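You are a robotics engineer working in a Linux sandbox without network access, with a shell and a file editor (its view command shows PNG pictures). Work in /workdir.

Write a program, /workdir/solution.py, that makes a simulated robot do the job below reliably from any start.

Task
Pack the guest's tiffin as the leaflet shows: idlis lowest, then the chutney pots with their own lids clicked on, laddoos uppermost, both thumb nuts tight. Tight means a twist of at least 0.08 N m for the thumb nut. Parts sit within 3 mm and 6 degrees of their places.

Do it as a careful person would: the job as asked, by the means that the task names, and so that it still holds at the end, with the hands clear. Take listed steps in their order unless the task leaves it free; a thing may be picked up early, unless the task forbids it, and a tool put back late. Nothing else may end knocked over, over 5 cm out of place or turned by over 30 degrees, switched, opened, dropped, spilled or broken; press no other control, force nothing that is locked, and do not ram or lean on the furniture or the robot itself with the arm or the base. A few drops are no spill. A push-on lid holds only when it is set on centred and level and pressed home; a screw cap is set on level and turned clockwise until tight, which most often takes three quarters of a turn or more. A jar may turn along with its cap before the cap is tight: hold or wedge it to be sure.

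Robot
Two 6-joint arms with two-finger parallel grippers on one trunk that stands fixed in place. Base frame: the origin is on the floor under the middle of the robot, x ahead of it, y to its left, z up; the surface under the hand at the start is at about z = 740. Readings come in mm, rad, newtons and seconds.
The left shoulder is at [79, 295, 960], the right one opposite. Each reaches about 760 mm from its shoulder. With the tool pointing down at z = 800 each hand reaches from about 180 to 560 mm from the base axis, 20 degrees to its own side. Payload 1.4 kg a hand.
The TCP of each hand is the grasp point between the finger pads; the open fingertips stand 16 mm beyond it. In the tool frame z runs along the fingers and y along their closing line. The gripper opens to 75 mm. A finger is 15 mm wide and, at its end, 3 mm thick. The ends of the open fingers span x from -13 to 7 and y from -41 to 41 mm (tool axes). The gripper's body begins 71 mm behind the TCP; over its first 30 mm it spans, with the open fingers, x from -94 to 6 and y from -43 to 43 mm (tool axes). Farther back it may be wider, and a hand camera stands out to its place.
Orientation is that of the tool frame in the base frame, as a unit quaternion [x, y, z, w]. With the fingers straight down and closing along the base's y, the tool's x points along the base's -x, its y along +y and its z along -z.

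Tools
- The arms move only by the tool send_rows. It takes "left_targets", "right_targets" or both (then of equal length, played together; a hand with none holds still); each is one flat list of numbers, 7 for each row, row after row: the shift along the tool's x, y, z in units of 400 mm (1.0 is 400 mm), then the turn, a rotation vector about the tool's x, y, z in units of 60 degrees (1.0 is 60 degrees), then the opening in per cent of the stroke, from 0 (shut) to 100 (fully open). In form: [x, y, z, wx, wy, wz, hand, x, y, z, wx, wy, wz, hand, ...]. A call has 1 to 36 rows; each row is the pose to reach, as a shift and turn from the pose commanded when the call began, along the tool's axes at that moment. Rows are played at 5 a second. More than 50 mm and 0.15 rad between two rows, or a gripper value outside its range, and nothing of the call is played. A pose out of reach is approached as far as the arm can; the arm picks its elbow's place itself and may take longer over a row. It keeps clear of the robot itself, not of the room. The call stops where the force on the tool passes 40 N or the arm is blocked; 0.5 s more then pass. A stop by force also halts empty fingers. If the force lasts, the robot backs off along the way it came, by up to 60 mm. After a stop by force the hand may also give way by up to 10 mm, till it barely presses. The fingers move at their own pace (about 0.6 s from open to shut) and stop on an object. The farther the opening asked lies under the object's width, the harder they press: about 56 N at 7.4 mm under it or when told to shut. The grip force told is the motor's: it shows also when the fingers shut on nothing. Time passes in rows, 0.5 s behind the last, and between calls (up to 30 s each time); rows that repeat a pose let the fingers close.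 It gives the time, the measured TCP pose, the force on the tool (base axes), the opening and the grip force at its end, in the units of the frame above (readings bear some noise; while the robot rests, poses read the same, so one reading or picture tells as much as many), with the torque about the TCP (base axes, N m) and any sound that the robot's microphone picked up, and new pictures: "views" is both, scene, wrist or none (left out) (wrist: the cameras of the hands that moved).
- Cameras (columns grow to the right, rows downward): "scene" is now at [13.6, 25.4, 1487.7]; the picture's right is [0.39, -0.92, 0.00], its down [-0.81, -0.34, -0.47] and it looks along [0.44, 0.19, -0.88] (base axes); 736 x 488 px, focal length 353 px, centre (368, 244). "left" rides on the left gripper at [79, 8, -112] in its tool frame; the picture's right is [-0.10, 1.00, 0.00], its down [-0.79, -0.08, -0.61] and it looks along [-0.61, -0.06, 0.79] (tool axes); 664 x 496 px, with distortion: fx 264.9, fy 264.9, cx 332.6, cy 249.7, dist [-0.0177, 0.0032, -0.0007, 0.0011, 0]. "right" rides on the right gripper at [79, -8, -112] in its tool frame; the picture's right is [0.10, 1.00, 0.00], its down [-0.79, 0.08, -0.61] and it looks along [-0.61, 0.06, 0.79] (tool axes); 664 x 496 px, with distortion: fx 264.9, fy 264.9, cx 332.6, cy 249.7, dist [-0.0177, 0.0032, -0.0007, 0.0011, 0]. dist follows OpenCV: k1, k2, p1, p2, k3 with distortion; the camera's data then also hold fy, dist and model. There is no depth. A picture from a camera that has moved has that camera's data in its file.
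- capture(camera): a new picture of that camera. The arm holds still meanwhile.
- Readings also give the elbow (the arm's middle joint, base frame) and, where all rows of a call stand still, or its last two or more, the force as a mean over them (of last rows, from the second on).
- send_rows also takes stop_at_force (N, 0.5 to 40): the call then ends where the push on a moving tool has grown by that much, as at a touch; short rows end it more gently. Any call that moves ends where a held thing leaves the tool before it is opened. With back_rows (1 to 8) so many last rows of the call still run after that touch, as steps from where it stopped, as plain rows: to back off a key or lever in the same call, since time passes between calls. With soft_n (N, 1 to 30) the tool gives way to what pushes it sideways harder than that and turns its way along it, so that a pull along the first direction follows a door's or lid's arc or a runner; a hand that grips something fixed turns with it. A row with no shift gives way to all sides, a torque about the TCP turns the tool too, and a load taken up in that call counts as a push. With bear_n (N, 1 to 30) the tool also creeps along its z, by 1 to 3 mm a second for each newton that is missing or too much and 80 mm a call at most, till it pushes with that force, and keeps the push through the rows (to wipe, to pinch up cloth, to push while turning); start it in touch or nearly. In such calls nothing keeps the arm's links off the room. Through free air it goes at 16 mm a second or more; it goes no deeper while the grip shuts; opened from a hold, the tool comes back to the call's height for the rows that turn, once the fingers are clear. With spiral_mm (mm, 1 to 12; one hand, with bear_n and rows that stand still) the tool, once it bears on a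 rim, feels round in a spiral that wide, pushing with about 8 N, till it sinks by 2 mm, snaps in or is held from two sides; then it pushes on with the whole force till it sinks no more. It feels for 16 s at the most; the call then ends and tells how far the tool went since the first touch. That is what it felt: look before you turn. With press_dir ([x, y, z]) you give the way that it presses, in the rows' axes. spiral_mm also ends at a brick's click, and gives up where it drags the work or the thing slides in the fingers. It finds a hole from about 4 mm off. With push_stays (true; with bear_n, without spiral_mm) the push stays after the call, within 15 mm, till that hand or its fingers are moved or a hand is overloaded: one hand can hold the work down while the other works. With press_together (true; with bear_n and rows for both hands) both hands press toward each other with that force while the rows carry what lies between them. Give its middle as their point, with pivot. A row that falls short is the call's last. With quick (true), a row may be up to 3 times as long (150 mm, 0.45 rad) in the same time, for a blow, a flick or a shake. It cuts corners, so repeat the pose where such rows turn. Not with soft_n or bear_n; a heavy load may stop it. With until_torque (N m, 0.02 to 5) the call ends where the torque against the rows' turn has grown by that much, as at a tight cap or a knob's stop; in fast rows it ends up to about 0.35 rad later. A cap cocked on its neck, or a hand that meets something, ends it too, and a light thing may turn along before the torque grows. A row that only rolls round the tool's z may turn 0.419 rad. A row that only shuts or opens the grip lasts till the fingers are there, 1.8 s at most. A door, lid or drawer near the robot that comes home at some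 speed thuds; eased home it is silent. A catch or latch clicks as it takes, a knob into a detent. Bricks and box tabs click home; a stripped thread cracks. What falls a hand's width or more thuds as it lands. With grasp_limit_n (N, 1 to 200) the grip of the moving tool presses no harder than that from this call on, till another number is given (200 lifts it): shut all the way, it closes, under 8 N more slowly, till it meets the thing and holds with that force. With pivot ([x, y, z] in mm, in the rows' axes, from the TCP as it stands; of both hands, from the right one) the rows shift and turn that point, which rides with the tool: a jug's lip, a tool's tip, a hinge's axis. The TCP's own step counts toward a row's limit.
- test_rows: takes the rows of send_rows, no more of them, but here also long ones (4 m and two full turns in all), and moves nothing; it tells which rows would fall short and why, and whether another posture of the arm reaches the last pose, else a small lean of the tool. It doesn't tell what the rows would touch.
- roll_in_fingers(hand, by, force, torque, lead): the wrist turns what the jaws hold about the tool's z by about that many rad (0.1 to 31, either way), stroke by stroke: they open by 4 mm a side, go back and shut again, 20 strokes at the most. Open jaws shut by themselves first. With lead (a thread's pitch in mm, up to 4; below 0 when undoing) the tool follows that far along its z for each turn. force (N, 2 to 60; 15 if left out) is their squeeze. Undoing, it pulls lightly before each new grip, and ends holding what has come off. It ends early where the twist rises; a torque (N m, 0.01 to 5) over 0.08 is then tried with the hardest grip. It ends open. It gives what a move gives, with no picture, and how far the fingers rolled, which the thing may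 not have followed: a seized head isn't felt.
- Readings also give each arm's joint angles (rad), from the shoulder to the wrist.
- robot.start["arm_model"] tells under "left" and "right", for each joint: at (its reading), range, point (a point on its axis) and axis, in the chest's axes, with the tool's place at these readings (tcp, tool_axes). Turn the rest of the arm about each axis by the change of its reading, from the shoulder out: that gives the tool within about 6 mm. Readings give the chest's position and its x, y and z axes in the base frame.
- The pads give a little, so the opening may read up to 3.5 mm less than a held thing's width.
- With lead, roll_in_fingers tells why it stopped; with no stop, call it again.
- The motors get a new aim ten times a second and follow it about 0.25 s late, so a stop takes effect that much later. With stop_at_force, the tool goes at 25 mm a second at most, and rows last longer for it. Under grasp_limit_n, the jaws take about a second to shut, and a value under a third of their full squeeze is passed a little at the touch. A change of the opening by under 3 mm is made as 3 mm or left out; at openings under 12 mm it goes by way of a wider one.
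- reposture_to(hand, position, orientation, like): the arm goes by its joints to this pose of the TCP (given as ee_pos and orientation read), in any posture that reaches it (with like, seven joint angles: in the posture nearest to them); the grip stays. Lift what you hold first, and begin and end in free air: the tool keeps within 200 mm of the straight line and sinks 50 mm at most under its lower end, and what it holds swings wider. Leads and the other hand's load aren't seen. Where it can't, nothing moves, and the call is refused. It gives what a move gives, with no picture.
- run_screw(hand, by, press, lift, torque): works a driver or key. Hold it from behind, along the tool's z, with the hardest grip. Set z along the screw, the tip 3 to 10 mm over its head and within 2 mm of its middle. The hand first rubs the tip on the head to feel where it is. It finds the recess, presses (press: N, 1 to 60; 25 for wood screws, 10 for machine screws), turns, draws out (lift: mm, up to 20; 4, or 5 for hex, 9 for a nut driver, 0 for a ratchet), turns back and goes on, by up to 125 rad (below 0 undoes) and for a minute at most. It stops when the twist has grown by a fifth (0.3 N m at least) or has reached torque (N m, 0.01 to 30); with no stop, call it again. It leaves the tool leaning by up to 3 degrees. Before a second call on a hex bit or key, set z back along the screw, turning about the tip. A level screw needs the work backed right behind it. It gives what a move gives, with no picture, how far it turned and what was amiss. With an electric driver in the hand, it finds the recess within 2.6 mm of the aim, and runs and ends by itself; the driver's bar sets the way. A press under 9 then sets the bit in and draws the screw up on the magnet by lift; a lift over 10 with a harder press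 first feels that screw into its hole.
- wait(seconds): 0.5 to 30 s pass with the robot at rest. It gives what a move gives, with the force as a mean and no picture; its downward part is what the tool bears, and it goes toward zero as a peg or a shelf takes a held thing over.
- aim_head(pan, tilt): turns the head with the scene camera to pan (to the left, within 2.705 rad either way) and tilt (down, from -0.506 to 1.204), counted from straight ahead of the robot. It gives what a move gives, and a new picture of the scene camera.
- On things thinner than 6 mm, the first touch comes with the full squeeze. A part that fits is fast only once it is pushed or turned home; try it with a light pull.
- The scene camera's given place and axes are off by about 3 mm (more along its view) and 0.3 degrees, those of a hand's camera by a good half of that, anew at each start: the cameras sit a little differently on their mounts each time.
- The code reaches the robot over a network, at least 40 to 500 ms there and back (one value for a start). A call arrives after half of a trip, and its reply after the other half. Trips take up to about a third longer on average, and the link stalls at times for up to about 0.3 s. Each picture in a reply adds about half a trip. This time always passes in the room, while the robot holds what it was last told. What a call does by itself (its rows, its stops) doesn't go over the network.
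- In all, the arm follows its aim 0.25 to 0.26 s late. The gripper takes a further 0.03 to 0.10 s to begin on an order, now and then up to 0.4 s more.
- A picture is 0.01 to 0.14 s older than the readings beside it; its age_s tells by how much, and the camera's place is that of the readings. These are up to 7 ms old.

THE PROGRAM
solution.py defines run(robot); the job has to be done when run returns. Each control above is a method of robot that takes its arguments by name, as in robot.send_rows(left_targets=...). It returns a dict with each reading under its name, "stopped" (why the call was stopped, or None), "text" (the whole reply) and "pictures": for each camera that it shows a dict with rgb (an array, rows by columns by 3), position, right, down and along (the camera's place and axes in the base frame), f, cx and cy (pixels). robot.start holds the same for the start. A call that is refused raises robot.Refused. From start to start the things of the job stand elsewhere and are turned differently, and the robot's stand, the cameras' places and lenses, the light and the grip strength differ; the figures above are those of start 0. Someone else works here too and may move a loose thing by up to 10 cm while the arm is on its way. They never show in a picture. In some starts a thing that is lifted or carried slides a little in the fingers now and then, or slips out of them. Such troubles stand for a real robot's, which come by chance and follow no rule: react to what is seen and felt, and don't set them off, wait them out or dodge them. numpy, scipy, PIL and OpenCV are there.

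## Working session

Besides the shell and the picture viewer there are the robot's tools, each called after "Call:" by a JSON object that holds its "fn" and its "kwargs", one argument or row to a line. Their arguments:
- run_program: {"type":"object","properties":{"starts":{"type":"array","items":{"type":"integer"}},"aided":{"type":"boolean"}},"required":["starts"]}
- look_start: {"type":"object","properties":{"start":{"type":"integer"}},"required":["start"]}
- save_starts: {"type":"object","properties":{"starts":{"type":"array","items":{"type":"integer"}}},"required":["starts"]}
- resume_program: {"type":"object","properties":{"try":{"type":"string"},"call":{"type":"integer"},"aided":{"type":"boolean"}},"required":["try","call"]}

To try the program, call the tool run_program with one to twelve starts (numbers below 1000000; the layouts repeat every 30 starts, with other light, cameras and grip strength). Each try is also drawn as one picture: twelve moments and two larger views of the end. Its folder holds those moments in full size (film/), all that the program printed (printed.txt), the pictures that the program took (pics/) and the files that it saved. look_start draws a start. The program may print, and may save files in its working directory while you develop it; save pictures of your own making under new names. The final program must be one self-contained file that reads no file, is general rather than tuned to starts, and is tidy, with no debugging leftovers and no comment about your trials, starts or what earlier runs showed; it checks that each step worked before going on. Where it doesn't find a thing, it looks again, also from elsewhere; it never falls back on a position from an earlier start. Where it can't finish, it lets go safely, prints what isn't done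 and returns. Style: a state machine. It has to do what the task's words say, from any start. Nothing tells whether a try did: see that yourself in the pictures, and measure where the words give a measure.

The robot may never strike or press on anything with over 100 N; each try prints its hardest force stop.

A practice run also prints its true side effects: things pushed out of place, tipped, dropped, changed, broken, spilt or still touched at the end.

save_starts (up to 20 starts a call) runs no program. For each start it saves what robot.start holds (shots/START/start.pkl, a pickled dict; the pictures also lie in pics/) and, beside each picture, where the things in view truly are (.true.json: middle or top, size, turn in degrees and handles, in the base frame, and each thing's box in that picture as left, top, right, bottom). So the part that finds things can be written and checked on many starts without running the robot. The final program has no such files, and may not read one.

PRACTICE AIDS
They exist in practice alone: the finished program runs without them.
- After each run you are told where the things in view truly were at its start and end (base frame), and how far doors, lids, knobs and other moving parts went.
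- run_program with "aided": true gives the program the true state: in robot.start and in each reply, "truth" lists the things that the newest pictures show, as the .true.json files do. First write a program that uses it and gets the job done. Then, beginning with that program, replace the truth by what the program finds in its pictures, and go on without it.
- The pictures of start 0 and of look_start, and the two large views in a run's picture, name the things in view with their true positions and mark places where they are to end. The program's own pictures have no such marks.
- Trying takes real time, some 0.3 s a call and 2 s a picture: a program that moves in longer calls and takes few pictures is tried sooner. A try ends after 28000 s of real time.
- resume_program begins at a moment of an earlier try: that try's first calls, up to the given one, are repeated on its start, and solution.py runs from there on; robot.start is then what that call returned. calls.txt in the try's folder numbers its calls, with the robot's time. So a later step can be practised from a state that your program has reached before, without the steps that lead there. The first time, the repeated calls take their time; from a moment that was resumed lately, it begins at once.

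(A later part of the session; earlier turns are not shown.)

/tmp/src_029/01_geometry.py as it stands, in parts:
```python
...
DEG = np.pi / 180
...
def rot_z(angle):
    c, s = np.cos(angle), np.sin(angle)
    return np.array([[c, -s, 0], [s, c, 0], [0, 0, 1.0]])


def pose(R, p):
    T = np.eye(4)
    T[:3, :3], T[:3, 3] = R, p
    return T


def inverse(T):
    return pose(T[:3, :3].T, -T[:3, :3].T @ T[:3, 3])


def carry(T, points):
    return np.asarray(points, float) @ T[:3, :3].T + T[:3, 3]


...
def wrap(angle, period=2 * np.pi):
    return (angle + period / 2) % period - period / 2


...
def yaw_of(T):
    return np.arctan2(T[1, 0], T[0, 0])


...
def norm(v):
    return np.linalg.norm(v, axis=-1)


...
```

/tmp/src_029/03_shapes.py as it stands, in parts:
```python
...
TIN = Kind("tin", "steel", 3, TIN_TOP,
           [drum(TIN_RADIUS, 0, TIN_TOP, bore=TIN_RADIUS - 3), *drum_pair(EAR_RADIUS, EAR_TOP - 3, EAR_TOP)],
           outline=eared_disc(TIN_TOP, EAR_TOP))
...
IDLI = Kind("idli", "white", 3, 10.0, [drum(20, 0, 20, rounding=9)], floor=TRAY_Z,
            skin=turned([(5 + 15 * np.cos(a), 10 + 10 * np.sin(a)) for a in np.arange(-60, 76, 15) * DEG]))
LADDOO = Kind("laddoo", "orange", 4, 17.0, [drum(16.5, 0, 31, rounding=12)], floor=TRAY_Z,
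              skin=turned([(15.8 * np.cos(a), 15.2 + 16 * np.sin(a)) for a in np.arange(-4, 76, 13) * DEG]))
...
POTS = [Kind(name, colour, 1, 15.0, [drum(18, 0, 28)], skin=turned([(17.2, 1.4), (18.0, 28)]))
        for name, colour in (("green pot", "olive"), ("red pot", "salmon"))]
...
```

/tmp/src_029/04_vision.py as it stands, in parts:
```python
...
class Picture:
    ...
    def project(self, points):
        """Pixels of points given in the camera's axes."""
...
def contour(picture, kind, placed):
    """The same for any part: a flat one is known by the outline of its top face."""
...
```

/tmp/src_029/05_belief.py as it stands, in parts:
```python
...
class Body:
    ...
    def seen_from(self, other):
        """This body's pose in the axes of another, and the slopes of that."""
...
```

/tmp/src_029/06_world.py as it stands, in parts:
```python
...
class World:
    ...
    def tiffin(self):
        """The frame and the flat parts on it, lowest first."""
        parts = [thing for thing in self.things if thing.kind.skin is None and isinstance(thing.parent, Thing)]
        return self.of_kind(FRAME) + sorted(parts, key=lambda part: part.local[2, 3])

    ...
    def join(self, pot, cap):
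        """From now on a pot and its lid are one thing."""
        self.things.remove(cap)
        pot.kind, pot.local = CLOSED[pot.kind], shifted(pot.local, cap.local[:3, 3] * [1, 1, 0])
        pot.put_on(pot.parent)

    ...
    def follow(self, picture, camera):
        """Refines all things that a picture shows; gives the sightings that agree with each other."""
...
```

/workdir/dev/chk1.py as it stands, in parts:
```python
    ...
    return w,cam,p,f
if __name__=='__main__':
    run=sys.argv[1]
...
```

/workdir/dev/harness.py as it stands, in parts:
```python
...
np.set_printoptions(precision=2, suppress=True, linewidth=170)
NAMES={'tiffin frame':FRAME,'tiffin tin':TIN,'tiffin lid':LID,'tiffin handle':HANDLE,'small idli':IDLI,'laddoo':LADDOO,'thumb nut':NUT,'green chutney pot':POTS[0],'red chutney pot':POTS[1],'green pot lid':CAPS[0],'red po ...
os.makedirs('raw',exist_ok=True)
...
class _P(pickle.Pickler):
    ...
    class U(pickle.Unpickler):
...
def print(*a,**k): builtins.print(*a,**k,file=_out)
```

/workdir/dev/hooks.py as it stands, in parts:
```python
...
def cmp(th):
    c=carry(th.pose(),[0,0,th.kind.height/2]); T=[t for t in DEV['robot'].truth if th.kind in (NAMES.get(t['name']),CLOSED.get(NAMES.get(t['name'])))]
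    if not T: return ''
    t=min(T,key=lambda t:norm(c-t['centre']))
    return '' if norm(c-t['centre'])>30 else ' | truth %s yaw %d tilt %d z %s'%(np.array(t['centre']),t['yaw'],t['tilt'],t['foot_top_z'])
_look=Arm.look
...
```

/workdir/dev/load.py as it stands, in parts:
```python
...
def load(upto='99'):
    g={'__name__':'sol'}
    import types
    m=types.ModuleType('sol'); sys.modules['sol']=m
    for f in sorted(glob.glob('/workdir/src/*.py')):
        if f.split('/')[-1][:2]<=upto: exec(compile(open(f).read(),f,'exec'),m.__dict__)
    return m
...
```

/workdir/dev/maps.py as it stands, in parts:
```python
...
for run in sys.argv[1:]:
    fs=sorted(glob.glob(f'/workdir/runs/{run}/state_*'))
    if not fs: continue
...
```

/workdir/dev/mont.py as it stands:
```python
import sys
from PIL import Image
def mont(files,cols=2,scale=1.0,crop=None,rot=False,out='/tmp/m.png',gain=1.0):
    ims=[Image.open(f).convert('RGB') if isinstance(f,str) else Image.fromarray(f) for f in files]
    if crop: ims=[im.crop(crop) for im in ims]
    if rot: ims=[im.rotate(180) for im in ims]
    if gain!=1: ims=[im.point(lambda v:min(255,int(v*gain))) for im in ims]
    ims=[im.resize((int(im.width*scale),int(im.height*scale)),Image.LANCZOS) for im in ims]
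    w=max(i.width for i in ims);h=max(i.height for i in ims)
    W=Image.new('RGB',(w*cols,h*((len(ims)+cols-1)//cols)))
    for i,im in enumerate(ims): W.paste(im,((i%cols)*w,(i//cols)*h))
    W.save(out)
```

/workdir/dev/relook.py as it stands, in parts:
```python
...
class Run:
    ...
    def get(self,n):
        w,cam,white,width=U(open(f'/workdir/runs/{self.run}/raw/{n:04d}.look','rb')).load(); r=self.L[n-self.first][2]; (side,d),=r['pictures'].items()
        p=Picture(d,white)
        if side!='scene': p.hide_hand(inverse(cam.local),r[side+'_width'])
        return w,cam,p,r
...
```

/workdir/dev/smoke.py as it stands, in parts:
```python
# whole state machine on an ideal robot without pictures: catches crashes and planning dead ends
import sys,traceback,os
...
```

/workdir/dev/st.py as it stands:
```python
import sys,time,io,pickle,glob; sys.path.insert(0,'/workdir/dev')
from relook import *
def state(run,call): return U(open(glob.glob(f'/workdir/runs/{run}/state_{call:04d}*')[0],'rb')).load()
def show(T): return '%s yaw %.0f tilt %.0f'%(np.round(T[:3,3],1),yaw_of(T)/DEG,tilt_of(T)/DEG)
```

```bash
cd /workdir && export OMP_NUM_THREADS=1 && cat > dev/food2.py <<'E'
# estimate against truth (frame axes) for things in tins, at each check
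from st import *
import re
IN={'small idli':'i','laddoo':'d','green chutney pot':'g','red chutney pot':'r'}
def truth_in(T,yaw0):
    fr=[t for t in T if t['name']=='tiffin frame']
    if not fr: return None
    fr=fr[0]; c=np.array(fr['centre'][:2],float); a=yaw0+wrap(fr['yaw']*DEG-yaw0,np.pi); R=rot_z(a)[:2,:2].T
    tins=[t for t in T if t['name']=='tiffin tin' and np.hypot(*(t['centre'][:2]-c))<4 and t['foot_top_z'][0]<828]
    if not tins: return None
    top=max(tins,key=lambda t:t['centre'][2]); c=np.array(top['centre'][:2],float); z0=top['foot_top_z'][0]
    return [(IN[t['name']],R@(t['centre'][:2]-c),t['foot_top_z'][0]-z0,t['tilt']) for t in T if t['name'] in IN and np.hypot(*(t['centre'][:2]-c))<50 and 0<t['foot_top_z'][0]-z0<12]
if __name__=='__main__':
  kinds=sys.argv[1]
  for run in sys.argv[2:]:
    L=log(run); print('---',run); last=None
    for f in sorted(glob.glob(f'/workdir/runs/{run}/state_*')):
        n=int(os.path.basename(f).split('_')[1]) if (os:=__import__('os')) else 0
        job=U(open(f,'rb')).load(); fr=job.steps[0].thing
        if fr is None: continue
        k=max(i for i in range(n+1) if L[i][2].get('pictures'))
        S=truth_in(L[k][2].get('truth',[]),yaw_of(fr.pose()))
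        if not S: continue
        o=[]
        for name,d,z,tilt in S:
            if name not in kinds: continue
            steps=[s for s in job.steps if s.inside and s.kind in ({'i':[IDLI],'d':[LADDOO]}.get(name,POTS))]
            s=min(steps,key=lambda s:norm(s.place[:2,3]-d)); p=s.place[:2,3]; u=p/norm(p); v=np.array([-u[1],u[0]])
            est=s.thing.local[:2,3] if s.thing is not None and not s.thing.loose else None
            o.append((job.steps.index(s),'%d: T(%+.1f %+.1f z%d t%d)'%(job.steps.index(s),(d-p)@u,(d-p)@v,z,tilt)+('' if est is None else ' E(%+.1f %+.1f)'%((est-p)@u,(est-p)@v))))
        line=' | '.join(t for _,t in sorted(o))
        if line and line!=last: print(n,line)
        last=line
E
cd dev; python3 food2.py i $(ls ../runs | grep 029_) 2>&1 | cut -c1-140
```

```text
--- 029_start62
162 2: T(+0.4 -0.2 z4 t0) E(+0.7 +0.8)
196 2: T(+0.4 -0.2 z4 t0) E(+1.8 +0.9) | 3: T(+0.9 -0.6 z4 t0) E(+1.5 -1.0)
241 2: T(+0.4 -0.2 z4 t0) E(+3.6 +3.8) | 3: T(+0.9 -0.6 z4 t0) E(+4.6 -4.1) | 4: T(+0.0 +0.0 z4 t0) E(-0.7 -0.1)
281 2: T(-1.4 -1.5 z4 t0) E(-1.6 -0.9) | 3: T(+1.8 -0.1 z4 t0) E(+2.8 -0.6) | 4: T(+0.0 -0.0 z4 t0) E(-0.5 -0.9)
318 2: T(-1.9 -2.3 z4 t0) E(-1.6 -2.0) | 3: T(-2.2 -1.3 z4 t0) E(-1.7 -0.8) | 4: T(-1.0 -0.0 z4 t0) E(-0.6 -0.4)
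--- 029_start64
195 2: T(+1.3 -0.7 z4 t0) E(+1.1 -0.2)
260 2: T(+0.9 +0.6 z4 t0) E(+1.7 -0.2) | 3: T(-0.4 -0.3 z4 t0) E(-1.3 +0.0)
290 2: T(+1.8 +0.1 z4 t0) E(+1.6 -0.2) | 3: T(-0.4 -0.3 z4 t0) E(-1.1 -0.4) | 4: T(-1.0 -1.0 z4 t0) E(-0.4 +0.1)
--- 029_start65
148 2: T(-0.5 +2.5 z4 t0) E(-0.4 +2.0)
191 2: T(-1.2 +3.7 z4 t0) E(-0.5 +2.9) | 3: T(+0.9 +0.0 z4 t0) E(+0.9 -0.6)
239 2: T(+0.7 -0.9 z4 t0) E(-0.7 -1.1) | 3: T(+0.2 -0.7 z4 t0) E(+1.9 +3.1)
282 2: T(-0.3 -1.1 z4 t0) E(+0.4 -0.8) | 3: T(-0.5 +1.0 z4 t0) E(-0.3 +0.3)
319 2: T(-0.3 -1.1 z4 t0) E(+1.1 -0.6) | 3: T(-0.5 +1.0 z4 t0) E(+3.1 -3.3) | 4: T(+0.4 +1.4 z4 t0) E(-0.8 +1.0)
371 2: T(+0.4 -2.4 z4 t0) E(+0.7 -2.4) | 3: T(-0.6 -1.9 z4 t0) E(-1.1 -1.3) | 4: T(+0.7 +0.5 z4 t0) E(+0.4 +1.6)
--- 029_start69
171 2: T(+1.2 +1.0 z4 t0) E(+0.1 -0.0)
229 2: T(+1.2 +1.0 z4 t0) E(+1.9 +0.4) | 3: T(-1.3 -2.1 z4 t0) E(-1.6 -1.5)
273 2: T(+1.2 +1.0 z4 t0) E(+1.0 +0.5) | 3: T(-1.3 -2.1 z4 t0) E(-1.2 -1.8) | 4: T(-2.2 +0.2 z4 t0) E(-1.5 -0.2)
--- 029_start73
131 2: T(+0.1 +1.1 z4 t0) E(+0.5 +0.2)
201 2: T(+2.3 +1.0 z4 t1) E(+1.3 -3.7) | 3: T(+0.4 +0.2 z4 t0) E(-0.2 +0.1)
256 2: T(+1.3 +1.2 z4 t0) E(+0.9 +0.8) | 3: T(-0.2 -0.7 z4 t0) E(+0.6 -0.4)
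289 2: T(+1.3 +1.2 z4 t0) E(+1.3 +1.1) | 3: T(-0.2 -0.7 z4 t0) E(+0.7 -0.9) | 4: T(-1.0 +0.7 z4 t0) E(-0.8 +0.3)
--- 029_start76
169 2: T(+0.1 +1.1 z4 t0) E(-0.7 +0.5)
229 2: T(-0.3 +2.5 z4 t0) E(+0.3 -1.8) | 3: T(+0.9 -0.6 z4 t0) E(+0.1 -0.0)
262 2: T(-0.3 +2.5 z4 t0) E(+0.1 +1.3) | 3: T(+0.9 -0.6 z4 t0) E(+0.7 -0.7) | 4: T(-0.0 +1.0 z4 t0) E(+0.1 +0.8)
--- 029_start77
139 2: T(-0.0 +0.3 z4 t0) E(-0.9 +0.6)
199 2: T(+1.6 -1.2 z4 t0) E(+0.0 -0.1) | 3: T(+1.6 -0.7 z4 t0) E(+1.1 +0.3)
230 2: T(+1.6 -1.2 z4 t0) E(+5.4 +0.2) | 3: T(+1.6 -0.7 z4 t0) E(+1.2 -1.2) | 4: T(+0.2 -1.3 z4 t0) E(-0.3 -0.7)
239 2: T(+2.3 -2.4 z4 t0) E(+2.6 -1.4) | 3: T(+0.9 -1.4 z4 t0) E(+1.3 -0.9) | 4: T(-0.0 -0.3 z4 t0) E(+0.0 -0.8)
250 2: T(+2.9 -0.5 z4 t0) E(+2.3 -1.5) | 3: T(+0.9 -1.4 z4 t0) E(+1.4 -1.0) | 4: T(-0.0 -0.3 z4 t0) E(+0.1 -0.8)
259 2: T(+1.9 -0.2 z4 t0) E(+2.2 -1.1) | 3: T(+1.6 -0.7 z4 t0) E(+1.5 -0.9) | 4: T(+0.2 -1.3 z4 t0) E(+0.1 -0.9)
268 2: T(+1.9 -0.2 z4 t0) E(+2.3 -1.1) | 3: T(+0.9 -1.4 z4 t0) E(+1.5 -1.0) | 4: T(-1.0 -0.5 z4 t0) E(-0.1 -0.7)
307 2: T(-0.3 -0.7 z4 t0) E(-0.6 -0.7) | 3: T(+1.6 -0.7 z4 t0) E(+1.5 -0.2) | 4: T(-0.0 -0.3 z4 t0) E(+3.9 -2.3)
349 2: T(-0.3 -0.7 z4 t0) E(+2.8 +1.5) | 3: T(+1.6 -0.7 z4 t0) E(+1.4 -1.1) | 4: T(-0.0 -0.3 z4 t0) E(-0.1 -0.0)
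397 2: T(+0.2 +1.3 z4 t0) E(-0.3 +0.8) | 3: T(+1.6 +0.7 z4 t0) E(+2.5 +0.7) | 4: T(+0.7 +0.9 z4 t0) E(+4.6 -1.4)
445 2: T(+0.2 +1.3 z4 t0) E(-0.2 +0.7) | 3: T(+0.2 +0.7 z4 t0) E(-0.4 +0.7) | 4: T(+0.7 +0.9 z4 t0) E(+1.2 -0.3)
486 2: T(+0.2 +1.3 z4 t0) E(+2.3 +3.2) | 3: T(+0.2 +0.7 z4 t0) E(+0.2 -0.1) | 4: T(+0.9 -0.0 z4 t0) E(+0.2 -0.6)
524 2: T(-1.3 +0.0 z4 t0) E(-1.1 -0.7) | 3: T(+0.8 +1.9 z4 t0) E(+1.1 +1.1) | 4: T(+0.2 -0.8 z4 t0) E(+3.8 -2.9)
564 2: T(-1.3 +0.0 z4 t0) E(+2.3 +1.3) | 3: T(+0.8 +1.9 z4 t0) E(+0.8 +0.3) | 4: T(-0.0 +0.2 z4 t0) E(-0.3 +0.3)
--- 029_start78
172 2: T(+0.1 +1.1 z4 t0) E(-0.5 +0.7)
239 2: T(+0.9 +0.6 z4 t0) E(+2.5 -3.5) | 3: T(+0.1 -1.1 z4 t0) E(-0.2 -0.5)
249 2: T(+1.3 +0.2 z4 t0) E(+2.9 -3.1) | 3: T(+0.6 -1.1 z4 t0) E(+0.2 -0.5)
258 2: T(+1.3 +0.2 z4 t0) E(+1.3 +0.6) | 3: T(+0.6 -1.1 z4 t0) E(+0.1 -0.6)
268 2: T(+1.3 +0.2 z4 t0) E(+1.0 +0.5) | 3: T(+0.6 -1.1 z4 t0) E(+0.2 -0.5)
323 2: T(-0.1 -0.2 z4 t0) E(-0.4 -0.4) | 3: T(+0.6 -1.1 z4 t0) E(+1.5 +0.0)
359 2: T(-0.1 -0.2 z4 t0) E(+0.2 +0.3) | 3: T(+0.6 -1.1 z4 t0) E(+1.0 -0.8) | 4: T(-0.0 +0.9 z4 t0) E(+0.5 +0.7)
--- 029_start84
146 2: T(+1.9 -0.2 z4 t0) E(+0.8 -0.2)
186 2: T(+0.9 -4.1 z4 t0) E(+0.3 -4.0) | 3: T(+0.9 -1.4 z4 t0) E(+0.6 -0.1)
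196 2: T(+0.9 -4.1 z4 t0) E(-2.2 -4.3) | 3: T(+0.9 -1.4 z4 t0) E(+1.0 -0.6)
232 2: T(-0.3 -0.2 z4 t0) E(-1.7 -0.0) | 3: T(+2.9 +2.6 z4 t1) E(+3.8 +2.6)
241 2: T(-2.3 -1.0 z4 t0) E(-1.6 -0.4) | 3: T(+1.7 +2.6 z4 t0) E(+3.0 +2.1)
253 2: T(-1.0 -0.3 z4 t0) E(-1.7 -0.6) | 3: T(+1.1 +4.7 z4 t0) E(+2.6 +2.9)
262 2: T(-1.0 -0.3 z4 t0) E(-1.7 -0.7) | 3: T(+0.4 +5.4 z4 t0) E(+1.2 +4.7)
310 2: T(+0.9 -1.4 z4 t0) E(+2.6 -0.4) | 3: T(+0.2 -0.7 z4 t0) E(-0.1 -2.0)
350 2: T(+0.9 -1.4 z4 t0) E(+3.2 +2.5) | 3: T(+0.2 -0.7 z4 t0) E(+1.0 -2.2) | 4: T(+0.7 -0.5 z4 t0) E(-0.2 -0.5)
391 2: T(-0.7 +0.2 z4 t0) E(-1.5 +0.3) | 3: T(+1.6 -0.7 z4 t0) E(+3.5 -0.7) | 4: T(+0.7 -0.5 z4 t0) E(+0.8 -0.9)
429 2: T(-0.7 -0.2 z4 t0) E(-1.2 -0.1) | 3: T(+1.6 -1.2 z4 t0) E(+1.6 -1.6) | 4: T(+0.5 +0.1 z4 t0) E(+3.8 +1.9)
475 2: T(-0.7 -0.2 z4 t0) E(-1.0 +0.8) | 3: T(+1.6 -1.2 z4 t0) E(+2.3 -2.4) | 4: T(+0.5 +0.1 z4 t0) E(-0.9 +0.2)
521 2: T(-0.7 -0.2 z4 t0) E(-0.5 +0.2) | 3: T(+0.2 +0.3 z4 t0) E(+0.7 -0.2) | 4: T(+0.3 +1.0 z4 t0) E(-0.5 +0.9)
--- 029_start85
185 2: T(-0.4 +0.3 z4 t0) E(-1.1 +0.4)
236 2: T(+0.3 -2.5 z4 t0) E(-1.5 -3.0) | 3: T(-0.4 -0.3 z4 t0) E(-0.1 +1.7)
291 2: T(+0.4 -0.2 z4 t0) E(-0.6 -0.4) | 3: T(+1.7 +2.1 z4 t0) E(+3.4 +5.5)
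301 2: T(-0.4 +0.3 z4 t0) E(-0.1 -0.3) | 3: T(+2.5 +2.6 z4 t0) E(+3.2 +5.5)
355 2: T(-0.1 -1.1 z4 t0) E(+0.9 -4.5)
390 2: T(+1.3 -0.7 z4 t0) E(+3.0 -4.1) | 3: T(-0.4 -0.3 z4 t0) E(-1.1 -0.0)
400 2: T(+1.8 +0.1 z4 t0) E(+2.8 -0.2) | 3: T(-0.4 -0.3 z4 t0) E(-0.9 -0.6)
440 2: T(+0.4 -0.2 z4 t0) E(-0.0 -0.2) | 3: T(-0.9 +0.6 z4 t0) E(-0.4 +0.0)
479 2: T(+0.4 -0.2 z4 t0) E(+0.5 +0.2) | 3: T(-0.9 +0.6 z4 t0) E(-0.4 -0.3) | 4: T(+1.0 -0.0 z4 t0) E(+0.0 -0.2)
--- 029_start87
170 2: T(-0.0 +0.7 z4 t0) E(-0.2 +0.7)
240 2: T(-0.0 +0.7 z4 t0) E(+0.6 +0.7) | 3: T(+0.9 -0.9 z4 t0) E(+0.2 -0.5)
281 2: T(-0.0 +0.7 z4 t0) E(+2.8 +3.1) | 3: T(+0.9 -0.9 z4 t0) E(+1.0 -1.0) | 4: T(+1.2 -0.5 z4 t0) E(+1.1 +0.0)
331 2: T(+0.7 -0.5 z4 t0) E(-0.1 -0.4) | 3: T(+1.6 -0.2 z4 t0) E(+1.5 +0.3) | 4: T(+2.2 -0.2 z4 t0) E(+6.2 -2.7)
--- 029_start88
143 2: T(-0.8 +2.0 z4 t0) E(-1.7 +1.7)
186 2: T(-0.8 +2.0 z4 t0) E(-0.4 +1.3) | 3: T(+0.9 -0.9 z4 t0) E(+0.5 -0.5)
226 2: T(-0.8 +2.0 z4 t0) E(+1.0 +2.0) | 3: T(+0.9 -0.9 z4 t0) E(+0.2 -1.3) | 4: T(-0.4 -2.0 z4 t0) E(-1.3 -1.4)
```

```bash
cd /workdir && export OMP_NUM_THREADS=1 && cat dev/mo.py | head -20; sed -n 168,181p runs/029_start62/out.txt | cut -c1-170; cat src/04_vision.py
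```

```text
import sys,glob; sys.path.insert(0,'/workdir/dev')
from mont import mont
run=sys.argv[1]; fs=[glob.glob(f'/workdir/runs/{run}/o_{int(n):04d}*.jpg')[0] for n in sys.argv[2:] if n.isdigit()]
kw=dict(cols=2,scale=0.65,crop=(0,0,1328,720))
for a in sys.argv[2:]:
    if '=' in a: k,v=a.split('='); kw[k]=eval(v)
mont(fs,**kw)
    settle 1.7 -> 0.6 (2)
  #226 look 7 idli UNSEEN [325.4 127.4 758.1] yaw -150.1 tilt 8.2 | truth [324. 129. 770.] yaw 120 tilt 13 z [754.0, 786.0] inhand [ 0. -0. -0.  0.  0. -0.]
    settle 2.5 -> 0.4 (3)
  #230 look 8 idli UNSEEN [324.8 129.7 761.6] yaw -150.5 tilt 8.2 | truth [323. 131. 774.] yaw 119 tilt 13 z [758.0, 789.0] inhand [ 0. -0. -0.  0. -0. -0.]
    settle 1.2 -> 1.4 (3)
    #236 fingers 44.0 -> 43.8  F 0.1
#237 == check step 4 idli
  #238 look 11 idli 0.82/0.94 [326.3 129.3 749. ] yaw -90.4 tilt 0.1 | truth [325. 131. 759.] yaw 120 tilt 0 z [749.0, 769.0]
  #241 look 15 idli 0.69/1.00 [326.2 129.3 748.9] yaw -90.4 tilt 0.2 | truth [325. 131. 759.] yaw 120 tilt 0 z [749.0, 769.0]
   mate idli [-23.7 -18.1   3.5] yaw 0.0 tilt 0.0 off [-1.2 -5.1 -0.1]
Setback: the idli does not sit right
   mate idli [ 24.5 -18.8   3.5] yaw -0.0 tilt 0.0 off [ 2.  -5.8 -0.1]
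Setback: the idli does not sit right
   RESULT idli [ 0.1 25.3  3.5] yaw -0.0 tilt 0.0 off [ 0.1 -0.7 -0.1]


# ------------------------------------------------------------------ pictures

# For each colour: its hue (blueness + j greenness, relative to the table) and how far that may be off.
HUES = {"table": (0j, 0.06), "tray": (0.2 + 0.57j, 0.13), "steel": (0.29 - 0.03j, 0.11), "white": (0.14 - 0.02j, 0.07),
        "orange": (-1.02 + 0.13j, 0.1), "brass": (-0.6 + 0.17j, 0.09), "salmon": (-0.66 - 0.25j, 0.07),
        "red": (-1.02 - 0.59j, 0.11), "olive": (-0.03 + 0.43j, 0.09), "green": (0.3 + 0.6j, 0.09)}
# The weights of red, green and blue that make its edges stand out, and that of an edge of any sort.
EDGES = {"dark": (-0.1, -0.1, -0.1, 0), "steel": (-1, 0, 1, 0.1), "white": (0, 0, 0, 0.3),
         "orange": (0.4, 0, -0.4, 0.1), "brass": (0.5, 0, -0.5, 0.1),
         "salmon": (0.6, -0.6, 0, 0.18), "red": (0.6, -0.6, 0, 0.18),
         "olive": (-0.35, 0.7, -0.35, 0.18), "green": (-0.35, 0.7, -0.35, 0.18)}


def sample(image, uv):
    """Bilinear values of an image at points of any array shape."""
    flat = np.asarray(uv, np.float32).reshape(-1, 2)
    padded = np.resize(flat, (-(-len(flat) // 512), 512, 2))
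    values = cv2.remap(image, padded, None, cv2.INTER_LINEAR, borderMode=cv2.BORDER_REPLICATE)
    return values.reshape(-1, *image.shape[2:])[:len(flat)].reshape(uv.shape[:-1] + image.shape[2:])


def step_up(values, low, high):
    return np.clip((values - low) / (high - low), 0, 1)


class Picture:
    """One picture with its lens, its colours relative to the table's, and what the hand hides."""

    def __init__(self, data, white=None):
        self.rgb = np.asarray(data["rgb"], np.float32)
        self.focal = np.array([data["f"], data.get("fy", data["f"])], float)
        self.middle = np.array([data["cx"], data["cy"]], float)
        self.lens = np.array(data.get("dist", np.zeros(5)), float)
        axes = Rotation.from_matrix(np.c_[data["right"], data["down"], data["along"]])
        self.given = pose(axes.as_matrix(), data["position"])
        self.size = np.array(self.rgb.shape[1::-1])
        self.hidden = np.zeros(self.rgb.shape[:2], np.uint8)
        self.white = self.table_colour() if white is None else white
        self.colours = cv2.GaussianBlur(self.rgb, (0, 0), 0.7) / self.white.astype(np.float32)
        self.light = self.colours.mean(axis=2)

    def project(self, points):
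        """Pixels of points given in the camera's axes."""
        depth = np.maximum(points[..., 2], 0.3 * norm(points))
        x, y = points[..., 0] / depth, points[..., 1] / depth
        k1, k2, p1, p2, k3 = self.lens
        r2 = x * x + y * y
        gain = 1 + r2 * (k1 + r2 * (k2 + r2 * k3))
        bent = np.stack([x * gain + 2 * p1 * x * y + p2 * (r2 + 2 * x * x),
                         y * gain + 2 * p2 * x * y + p1 * (r2 + 2 * y * y)], axis=-1)
        return bent * self.focal + self.middle

    def shows(self, uv):
        inside = np.all((uv > 3) & (uv < self.size - 4), axis=-1)
        return inside & (sample(self.hidden, uv) == 0)

    def hide(self, points, margin=4):
        """Marks the convex body around these points (camera axes) as hiding what is behind it."""
        hull = cv2.convexHull(np.round(self.project(points)).astype(np.int32))
        cv2.fillConvexPoly(self.hidden, hull, 255)
        cv2.polylines(self.hidden, [hull], True, 255, 2 * margin + 1)

    def hide_hand(self, tool, width):
        """Marks what the hand hides, given the tool's pose in the camera's axes."""
        for upper, lower in itertools.pairwise(FINGER[:, 0]):
            for side in (1, -1):
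                slab = np.vstack([finger_section(upper, width), finger_section(lower, width)])
                self.hide(carry(tool, slab * [1, side, 1]), 2)
        self.hide(carry(tool, list(itertools.product(*HAND_BOXES[0].T))))

    def table_colour(self):
        """The commonest colour where the table must be, scaled so that the table's light is 100."""
        x, y = np.meshgrid(np.arange(300, 700, 8.0), np.arange(-450, 550, 8.0))
        uv = self.project(carry(inverse(self.given), np.c_[x.ravel(), y.ravel(), np.full(x.size, TABLE_Z)]))
        seen = sample(cv2.GaussianBlur(self.rgb, (0, 0), 1.5), uv[self.shows(uv)])
        seen = seen[(seen.mean(axis=1) > 45) & (seen.max(axis=1) < 250)]
        hues = seen / seen.mean(axis=1, keepdims=True)
        hue, light = np.array([1.02, 1.03, 0.95]), 100.0
        for reach in (0.12, 0.08, 0.05, 0.04, 0.04):
            near = norm(hues - hue) < reach
            if near.sum() > 20:
                hue, light = np.median(hues[near], axis=0), np.median(seen[near].mean(axis=1))
        return hue * light / 100


def contrast(colour, inside, outside):
    """How well a part of this colour shows where its edge runs between these two."""
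    *weights, plain = EDGES[colour]
    return np.maximum((inside - outside) @ np.array(weights, np.float32), plain * norm(inside - outside))


def likeness(colours, colour):
    """How far colours (relative to the table's) belong to a class, from 0 to 1."""
    r, g, b = np.moveaxis(colours, -1, 0)
    light = (r + g + b) / 3 + 3
    if colour == "dark":
        return step_up(light, 62, 48) * step_up(b - r, -6, 0)
    hue, (own, tolerance) = ((b - r) + 1j * (g - (r + b) / 2)) / light, HUES[colour]
    if abs(own) < 0.4:
        return step_up(np.abs(hue - own), 2 * tolerance, tolerance) * step_up(light, *((40, 60) if own else (8, 20)))
    off = (hue - own) * abs(own) / own      # sheen pales a strong colour more than it shifts it
    return step_up(np.hypot(0.4 * off.real, off.imag), 2 * tolerance, tolerance) * step_up(light, 8, 20)


def silhouette(picture, skin, placed):
    """Points of a convex body's edge as seen (part axes), their pixels and the outward normals there."""
    uv = picture.project(carry(placed, skin))
    corners = cv2.convexHull(uv.astype(np.float32), returnPoints=False)[:, 0]
    corners = np.r_[corners, corners[0]]
    length = np.r_[0, np.cumsum(norm(np.diff(uv[corners], axis=0)))]
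    stations = np.linspace(0, length[-1], 48, endpoint=False)
    points = np.stack([np.interp(stations, length, column) for column in skin[corners].T], axis=1)
    uv = picture.project(carry(placed, points))
    across = (np.roll(uv, -1, axis=0) - np.roll(uv, 1, axis=0))[:, ::-1] * [1, -1]
    across *= (np.sign(np.sum(across * (uv - uv.mean(axis=0)), axis=1)) / (norm(across) + 1e-9))[:, None]
    return points, uv, across


def contour(picture, kind, placed):
    """The same for any part: a flat one is known by the outline of its top face."""
    if kind.outline is None:
        return silhouette(picture, kind.skin, placed)
    points, normals, along = np.hsplit(kind.outline, 3)
    uv, ahead, out = (picture.project(carry(placed, p)) for p in (points, points + 0.2 * along, points + 0.2 * normals))
    across = (ahead - uv)[:, ::-1] * [1, -1]
    across *= (np.sign(np.sum(across * (out - uv), axis=1)) / (norm(across) + 1e-9))[:, None]
    return points, uv, across


def find_edges(picture, colour, uv, normals, reach):
    """For each contour point, the offset along its normal at which the colour ends, and if it is clear."""
    offsets = np.arange(-reach - 1, reach + 1.1, 0.5)
    line = uv[:, None] + offsets[:, None] * normals[:, None]
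    aside = normals[:, None, ::-1] * [1, -1]
    profile = sum(sample(picture.colours, line + k * aside) for k in (-1, 0, 1)) / 3
    drop = contrast(colour, profile[:, :-2], profile[:, 2:])
    offsets = offsets[1:-1]
    peaks = (drop[:, 1:-1] >= drop[:, :-2]) & (drop[:, 1:-1] >= drop[:, 2:])
    best = 1 + np.argmax(peaks * drop[:, 1:-1] * np.exp(-0.5 * (offsets[1:-1] / reach) ** 2), axis=1)
    rows = np.arange(len(uv))
    before, top, after = drop[rows, best - 1], drop[rows, best], drop[rows, best + 1]
    found = offsets[best] + 0.25 * np.clip((after - before) / (2 * top - before - after + 1e-6), -1, 1)
    return found, peaks[rows, best - 1] & (top > 0.6 + 0.02 * sample(picture.light, uv))


@dataclass
class Sighting:
    """A part's pose in a camera's axes.  For a twist t away from it the misfit is root @ t - pull."""
    kind: Kind
    placed: np.ndarray
    root: np.ndarray
    pull: np.ndarray
    seen: float         # share of the contour that was in view
    support: float      # share of that which the picture bears out
    fill: float         # how well the colour inside suits
    ends: float         # the support of its ears alone, which tell how it is turned; 0.5 if none show


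def in_view(picture, kind, placed, visible):
    """The part of a contour that a picture shows, and what share that is."""
    points, uv, normals = contour(picture, kind, placed)
    shown = picture.shows(uv) & picture.shows(uv + 3 * normals)
    if visible is not None:
        shown &= visible(carry(placed, points))
    return points[shown], uv[shown], normals[shown], shown.mean()


def seek(picture, contours, origin, slack, tries=300):
    """The twist about `origin`, of covariance `slack`, that lays contours best on the edges of their colours.

    Each contour is a colour, points in the camera's axes and their normals in the picture.
    """
    chance = np.random.default_rng(0)
    firmness, middle, scatter = np.linalg.inv(slack), np.zeros(6), slack
    for count in (3 * tries, tries, tries, tries, tries):
        twists = np.vstack([middle, chance.multivariate_normal(middle, scatter, count, method="eigh")])
        turns = Rotation.from_rotvec(twists[:, :3]).as_matrix().transpose(0, 2, 1)
        drops = []
        for colour, points, normals in contours:
            uv = picture.project((points - origin) @ turns + origin + twists[:, None, 3:])
            span = np.clip(0.3 * norm(uv.std(axis=0)).mean(), 1.5, 5.0) * normals
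            drop = contrast(colour, sample(picture.colours, uv - span), sample(picture.colours, uv + span))
            drops.append(np.clip(drop / (sample(picture.light, uv) + 20), -0.12, 0.12) * picture.shows(uv))
        score = np.hstack(drops).mean(axis=1) / 0.12 - 0.006 * np.sum(twists @ firmness * twists, axis=1)
        best = twists[np.argsort(-score)[:12]]
        middle, scatter = best[0], (best - best[0]).T @ (best - best[0]) / 12 + 0.1 * scatter
    return middle


def fit(picture, kind, guess, slack, visible=None):
    """Fits a part's contour to a picture, starting from its pose `guess` in the camera's axes.

    slack is the covariance of that guess as a twist; visible tells which points nothing hides.
    """
    if guess[2, 3] < 40:
        return None
    points, uv, normals, seen = in_view(picture, kind, guess, visible)
    if len(points) < 12:
        return None
    some = slice(None, None, 1 + len(points) // 50)
    start = seek(picture, [(kind.colour, carry(guess, points[some]), normals[some])], guess[:3, 3], slack, 150)
    placed, firmness = nudged(guess, start), np.linalg.inv(slack)
    for window, tolerance in ((4, 3.0), (3, 2.0), (2, 1.4), (2, 1.2)):
        points, uv, normals, seen = in_view(picture, kind, placed, visible)
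        if len(points) < 12:
            return None
        offsets, clear = find_edges(picture, kind.colour, uv, normals, window)
        at = carry(placed, points)
        slopes = np.stack([np.sum((picture.project(at + 0.1 * e) - uv) * normals, axis=1) / 0.1
                           for e in np.eye(3)], axis=1)
        turns = np.cross(at - placed[:3, 3], slopes)
        if kind.skin is not None:
            turns -= np.outer(turns @ placed[:3, 2], placed[:3, 2])
        J = np.c_[turns, slopes, np.ones(len(at))]
        prior = np.pad(firmness, (0, 1))
        prior[6, 6] = 1 / 0.3 ** 2
        back = np.r_[twist_between(placed, guess), 0]
        step = np.zeros(7)
        for limit in (2 * tolerance, 1.4 * tolerance, tolerance):
            weights = clear * np.clip(1 - ((offsets - J @ step) / limit) ** 2, 0, 1) ** 2 / 0.5 ** 2
            step = np.linalg.solve(J.T @ (J * weights[:, None]) + prior, J.T @ (weights * offsets) + prior @ back)
        placed = nudged(placed, step[:6])
    misfit = offsets - J[:, :6] @ step[:6] - np.clip(step[6], -0.5, 0.5)
    good = clear & (np.abs(misfit) < 0.9)
    if good.sum() < 10:
        return None
    # Errors that all points share (blur, a slightly wrong model) bound what a contour can tell.
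    shared = np.c_[0.3 * J[:, 6], 0.15 * normals, 0.5 * DEG * J[:, :3], 0.15 * J[:, 3:6]]
    root_weights = np.sqrt(weights)[:, None]
    A, B = np.c_[J[:, :6], offsets - J[:, :6] @ step[:6]] * root_weights, shared * root_weights
    normal = A.T @ A - A.T @ B @ np.linalg.solve(B.T @ B + np.eye(B.shape[1]), B.T @ A)
    values, vectors = np.linalg.eigh(normal[:6, :6])
    keep = values > 1e-3
    root = (vectors[:, keep] * np.sqrt(values[keep])).T
    pull = vectors[:, keep].T @ normal[:6, 6] / np.sqrt(values[keep])
    fill = likeness(sample(picture.colours, uv - 2 * normals), kind.colour).mean()
    ends = good[np.abs(points[:, 0]) > PLATE_RADIUS + 1]
    return Sighting(kind, placed, root, pull, seen, good.mean(), fill, ends.mean() if len(ends) > 11 else 0.5)


# The table's plan, in square cells.
CELL = 2.5
PLAN = np.dstack(np.meshgrid(np.arange(140, 860, CELL), np.arange(-600, 820, CELL), indexing="ij"))


def cells(xy):
    """Column and row in the plan."""
    return (xy - PLAN[0, 0])[..., ::-1] / CELL


def plan_view(picture, lens, z):
    """The picture's colours laid out on a level plane, and where that is in view."""
    uv = picture.project(carry(inverse(lens), np.dstack([PLAN, np.full(PLAN.shape[:2], z)])))
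    return sample(picture.colours, uv), picture.shows(uv)


def square(size):
    return np.ones((2 * int(size / CELL / 2) + 1,) * 2, np.uint8)


def footprint(kind, placed, xy, margin=0.0):
    """Which of these places a part covers, seen from above."""
    return np.any([norm(xy - carry(placed, [x, 0, 0])[:2]) < radius + margin for x, _, radius, *_ in kind.drums], axis=0)


@functools.cache
def stencil(kind, yaw):
    """Weighs the inside of a part's edge against its surroundings."""
    span = CELL * np.arange(-int(kind.radius / CELL) - 7, int(kind.radius / CELL) + 8)
    xy, placed = np.dstack(np.meshgrid(span, span, indexing="ij")), pose(rot_z(yaw), np.zeros(3))
    inner, outer = (footprint(kind, placed, xy, high) & ~footprint(kind, placed, xy, low)
                    for low, high in ((-12, -1.5), (4, 11)))
    return (inner / inner.sum() - outer / outer.sum()).astype(np.float32)


def candidates(picture, lens, kind, floor):
    """Poses on a level at which a picture looks like a kind of part, best first."""
    colours, shown = plan_view(picture, lens, floor + kind.face)
    like = np.where(shown, likeness(colours, kind.colour), 0.25).astype(np.float32)
    yaws = np.arange(0, 180, 10) * DEG if kind.skin is None else [0.0]
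    scores = np.array([cv2.filter2D(like, -1, stencil(kind, yaw)) for yaw in yaws])
    best = scores.max(axis=0) * shown * (norm(PLAN - lens[:2, 3]) < 1.8 * (lens[2, 3] - floor)) * (PLAN[..., 0] > 160)
    for _ in range(kind.count + 5):
        at = np.unravel_index(np.argmax(best), best.shape)
        if best[at] < 0.35:
            return
        yield pose(rot_z(yaws[np.argmax(scores[:, at[0], at[1]])]), [*PLAN[at], floor])
        cv2.circle(best, (int(at[1]), int(at[0])), int((15 + kind.radius) / CELL), 0, -1)


def ring_around(picture, kind, placed):
    _, uv, normals = silhouette(picture, kind.skin if kind.outline is None else kind.outline[:, :3], placed)
    return uv + (2 + 5 * picture.focal[0] / placed[2, 3]) * normals


def floor_under(picture, sighting):
    """The height of what a sighted part lies on."""
    around = sample(picture.colours, ring_around(picture, sighting.kind, sighting.placed))
    return TRAY_Z if likeness(around, "tray").mean() > (0.2 if sighting.kind.food else 0.7) else TABLE_Z


def lies_free(picture, kind, placed):
    """How far a part at this pose has table or tray all round it, from 0 to 1."""
    ring = ring_around(picture, kind, placed)
    around = sample(picture.colours, ring)
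    ground = np.max([likeness(around, "table"), likeness(around, "tray"), 0.7 * likeness(around, "dark")], axis=0)
    return np.where(picture.shows(ring), ground * (1 - likeness(around, kind.colour)), 0.6).mean()


def hinted(picture, kind, placed):
    """Whether a round part's colour is where it should be, even if its edges are too faint to tell."""
    uv = contour(picture, kind, placed)[1]
    uv = 0.7 * uv + 0.3 * uv.mean(axis=0)
    return np.sum(picture.shows(uv) * (likeness(sample(picture.colours, uv), kind.colour) - 0.5)) > 0


def merit(picture, sighting):
    """How sure it is, from 0 to 1, that a sighting shows a loose part of its kind."""
    kind, placed = sighting.kind, sighting.placed
    sure = sighting.support * step_up(sighting.fill, 0.1, 0.6) * step_up(lies_free(picture, kind, placed), 0.35, 0.7)
    if kind in (FRAME, LID):
        points = np.vstack([arc(0, kind.face + 2, radius, spacing=radius / 2)[:, :3] for radius in (4, 40)])
        middle, rest = np.split(sample(picture.light, picture.project(carry(placed, points))), 2)
        knob = step_up(np.median(middle) / (np.median(rest) + 1), 0.9, 0.7)
        sure *= min(1.0, 1.15 * knob) if kind is LID else 1 - knob
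    return sure * step_up(sighting.seen, 0.45, 0.8)
```

```bash
cd /workdir && export OMP_NUM_THREADS=1 && cat > dev/zoom.py <<'E'
# zoom.py RUN:n ... : crops around the top tin with estimate overlays after follow
from st import *
def crop(run,n,size=330,about=None,raw=False):
    w,cam,p,r=Run(run).get(n); f=w.follow(p,cam)
    tin=about(w) if about else [t for t in w.tiffin() if t.kind is TIN][-1]
    c=carry(inverse(cam.pose()),carry(tin.pose(),[0,0,15.])); uv=p.project(c); R=p.focal[0]*72/c[2]; k=size/(2*R)
    M=np.array([[k,0,size/2-k*uv[0]],[0,k,size/2-k*uv[1]]])
    im=cv2.warpAffine(p.rgb,M,(size,size),flags=cv2.INTER_CUBIC); im=np.clip(255*(np.clip(im,0,255)/np.percentile(im,97))**0.8,0,255).astype(np.uint8)
    for t in w.things:
        if raw or t.seen_from(cam)[0][2,3]<40 or norm(t.pose()[:2,3]-tin.pose()[:2,3])>70 or t.kind.skin is None: continue
        P,q,_=contour(p,t.kind,t.seen_from(cam)[0])
        for a in q[::2]: cv2.circle(im,tuple((16*(M@[*a,1])).astype(int)),12,(255,255,0) if t in f else (255,0,0),-1,cv2.LINE_AA,4)
    cv2.putText(im,'%s:%d'%(run[-2:],n),(2,12),0,0.45,(0,255,255)); return im
if __name__=='__main__':
    ims=[crop('029_start'+a.split(':')[0] if '_' not in a else a.split(':')[0],int(a.split(':')[1])) for a in sys.argv[1:]]
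    while len(ims)%4: ims.append(ims[0]*0)
    cv2.imwrite('/tmp/m.png',np.vstack([np.hstack(ims[i:i+4]) for i in range(0,len(ims),4)])[:,:,::-1])
E
cd dev; for s in 77:230 77:307 77:349 65:239 87:331 85:291; do ls ../runs/029_start${s%:*}/raw/*.look | awk -F/ -v n=${s#*:} '{k=substr($NF,1,4)+0; if(k<=n && k>n-9) printf "%s ",k} END{print ""}'; done; python3 zoom.py 62:238 62:241 77:230 77:307 77:349 65:239 87:331 85:291
```

```text
222 227 230 
299 304 307 
341 346 349 
236 239 
328 331 
288 291 
```

View /tmp/m.png

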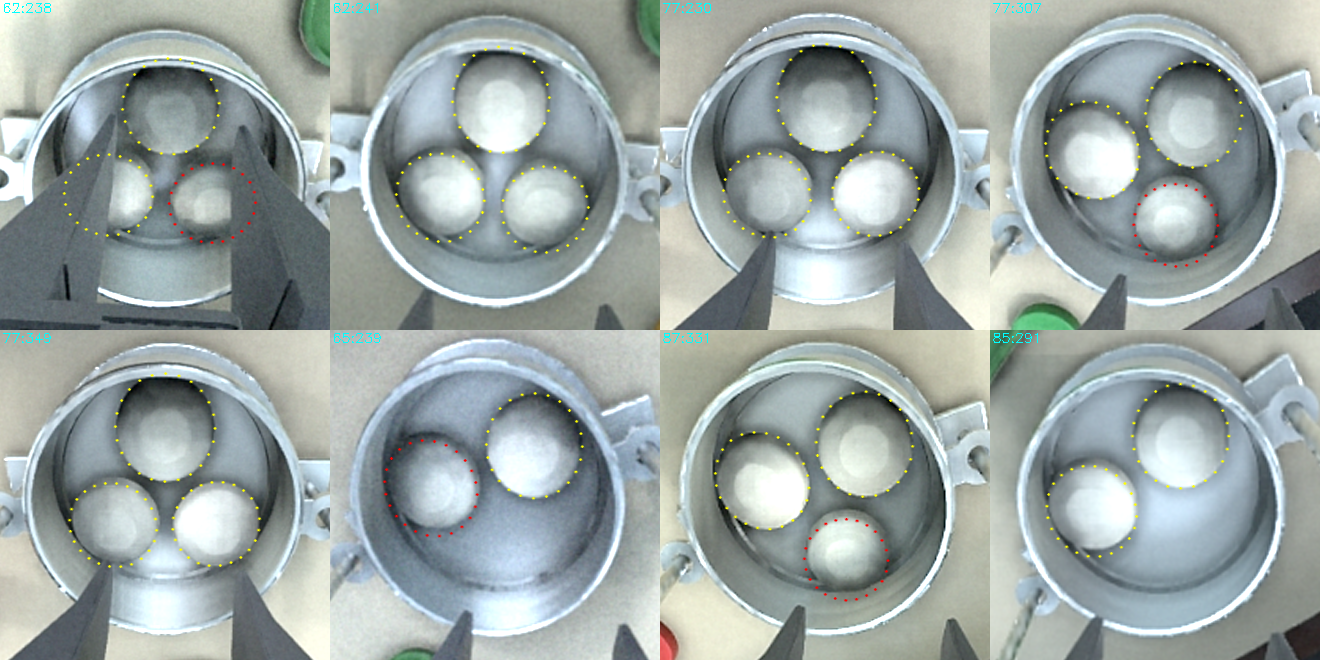

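```bash
cd /workdir/dev && export OMP_NUM_THREADS=1 && sed -n 95,135p ../src/03_shapes.py; cat > /tmp/t5.py <<'E'
import sys; sys.path.insert(0,'/workdir/dev')
from st import *
ims=[]
for a in '62:238 62:241 77:230 77:307 77:349 65:239 87:331 85:291'.split():
    run,n='029_start'+a.split(':')[0],int(a.split(':')[1]); size=330
    w,cam,p,r=Run(run).get(n); tin=[t for t in w.tiffin() if t.kind is TIN][-1]
    c=carry(inverse(cam.pose()),carry(tin.pose(),[0,0,15.])); uv=p.project(c); R=p.focal[0]*72/c[2]; k=size/(2*R)
    M=np.array([[k,0,size/2-k*uv[0]],[0,k,size/2-k*uv[1]]])
    C=cv2.GaussianBlur(p.colours,(0,0),0.7); h=(C[...,2]-C[...,0])/(C.mean(2)+3)
    ims.append(np.clip((cv2.warpAffine(h,M,(size,size),flags=cv2.INTER_CUBIC)-0.0)/0.36*255,0,255).astype(np.uint8))
cv2.imwrite('/tmp/m.png',np.vstack([np.hstack(ims[i:i+4]) for i in range(0,len(ims),4)]))
E
python3 /tmp/t5.py
```

```text
    def in_shade(self):
        """How it looks inside a tin, where an upright wall is too dark to show."""
        *_, radius, _, top, rounding = self.drums[0]
        return self if rounding or self.skin is None else replace(self, outline=arc(0, top, radius, spacing=2.5))


FRAME = Kind("frame", "steel", 1, PLATE_TOP,
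             [drum(PLATE_RADIUS, 0, PLATE_TOP), *drum_pair(13, 0, PLATE_TOP), *drum_pair(ROD_RADIUS, 0, ROD_TOP)],
             outline=both_ends(arc(0, PLATE_TOP, PLATE_RADIUS, 15 * DEG, 165 * DEG, 4.0),
                               edges([(x, y, PLATE_TOP) for x, y in ((57, -11.3), (74.6, -11.3), (74.6, 11.3), (57, 11.3))], 2.5)))
TIN = Kind("tin", "steel", 3, TIN_TOP,
           [drum(TIN_RADIUS, 0, TIN_TOP, bore=TIN_RADIUS - 3), *drum_pair(EAR_RADIUS, EAR_TOP - 3, EAR_TOP)],
           outline=eared_disc(TIN_TOP, EAR_TOP))
LID = Kind("lid", "steel", 1, LID_TOP,
           [drum(TIN_RADIUS, 0, LID_TOP), drum(KNOB_RADIUS, 0, KNOB_TOP), *drum_pair(EAR_RADIUS, 0, LID_TOP)],
           outline=eared_disc(LID_TOP, LID_TOP))
HANDLE = Kind("handle", "steel", 1, STRIP_TOP,
              [*(drum(GRIP_RADIUS, 0, GRIP_Z + GRIP_RADIUS, x) for x in range(-16, 17, 8)),
               *drum_pair(4, 0, GRIP_Z + 3, 26), *drum_pair(4, 0, GRIP_Z, 32),
               *(drum(12, 0, STRIP_TOP, x) for x in range(-65, 66, 13))],
              outline=both_ends(edges([(x, y, STRIP_TOP) for x, y in ((-75, -11), (75, -11), (75, 11))], 3.0),
                                arc(ROD_X, STRIP_TOP, 3.8, inward=True)))
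IDLI = Kind("idli", "white", 3, 10.0, [drum(20, 0, 20, rounding=9)], floor=TRAY_Z,
            skin=turned([(5 + 15 * np.cos(a), 10 + 10 * np.sin(a)) for a in np.arange(-60, 76, 15) * DEG]))
LADDOO = Kind("laddoo", "orange", 4, 17.0, [drum(16.5, 0, 31, rounding=12)], floor=TRAY_Z,
              skin=turned([(15.8 * np.cos(a), 15.2 + 16 * np.sin(a)) for a in np.arange(-4, 76, 13) * DEG]))
NUT = Kind("thumb nut", "brass", 2, 7.0, [drum(12, 0, 12)],
           skin=turned([(11.3, 0.3), (11.7, 1.4), (11.7, 10.6), (11.2, 11.7)]))
POTS = [Kind(name, colour, 1, 15.0, [drum(18, 0, 28)], skin=turned([(17.2, 1.4), (18.0, 28)]))
        for name, colour in (("green pot", "olive"), ("red pot", "salmon"))]
CAPS = [Kind(colour + " pot lid", colour, 1, 6.0, [drum(20, 0, 10)], skin=turned([(20.0, 0), (20.0, 10)]))
        for colour in ("green", "red")]
KINDS = [FRAME, TIN, LID, HANDLE, IDLI, LADDOO, NUT, *POTS, *CAPS]
CLOSED = {pot: Kind("closed " + pot.name, cap.colour, 1, CAP_SEAT + cap.face,
                    [drum(cap.radius, CAP_SEAT, CAP_SEAT + cap.height), *pot.drums], skin=cap.skin + CAP_SEAT * UP)
          for pot, cap in zip(POTS, CAPS)}
# From as near as in the hand, a tin's rim shows best by its inner edge.
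HELD_TIN = replace(TIN, outline=both_ends(arc(0, 46.3, 49.2, 0, np.pi, 4.0, inward=True),
                                          arc(64.4, EAR_TOP, 9.6, -110 * DEG, 110 * DEG),
                                          arc(64.4, EAR_TOP, 4.25, inward=True)))
```

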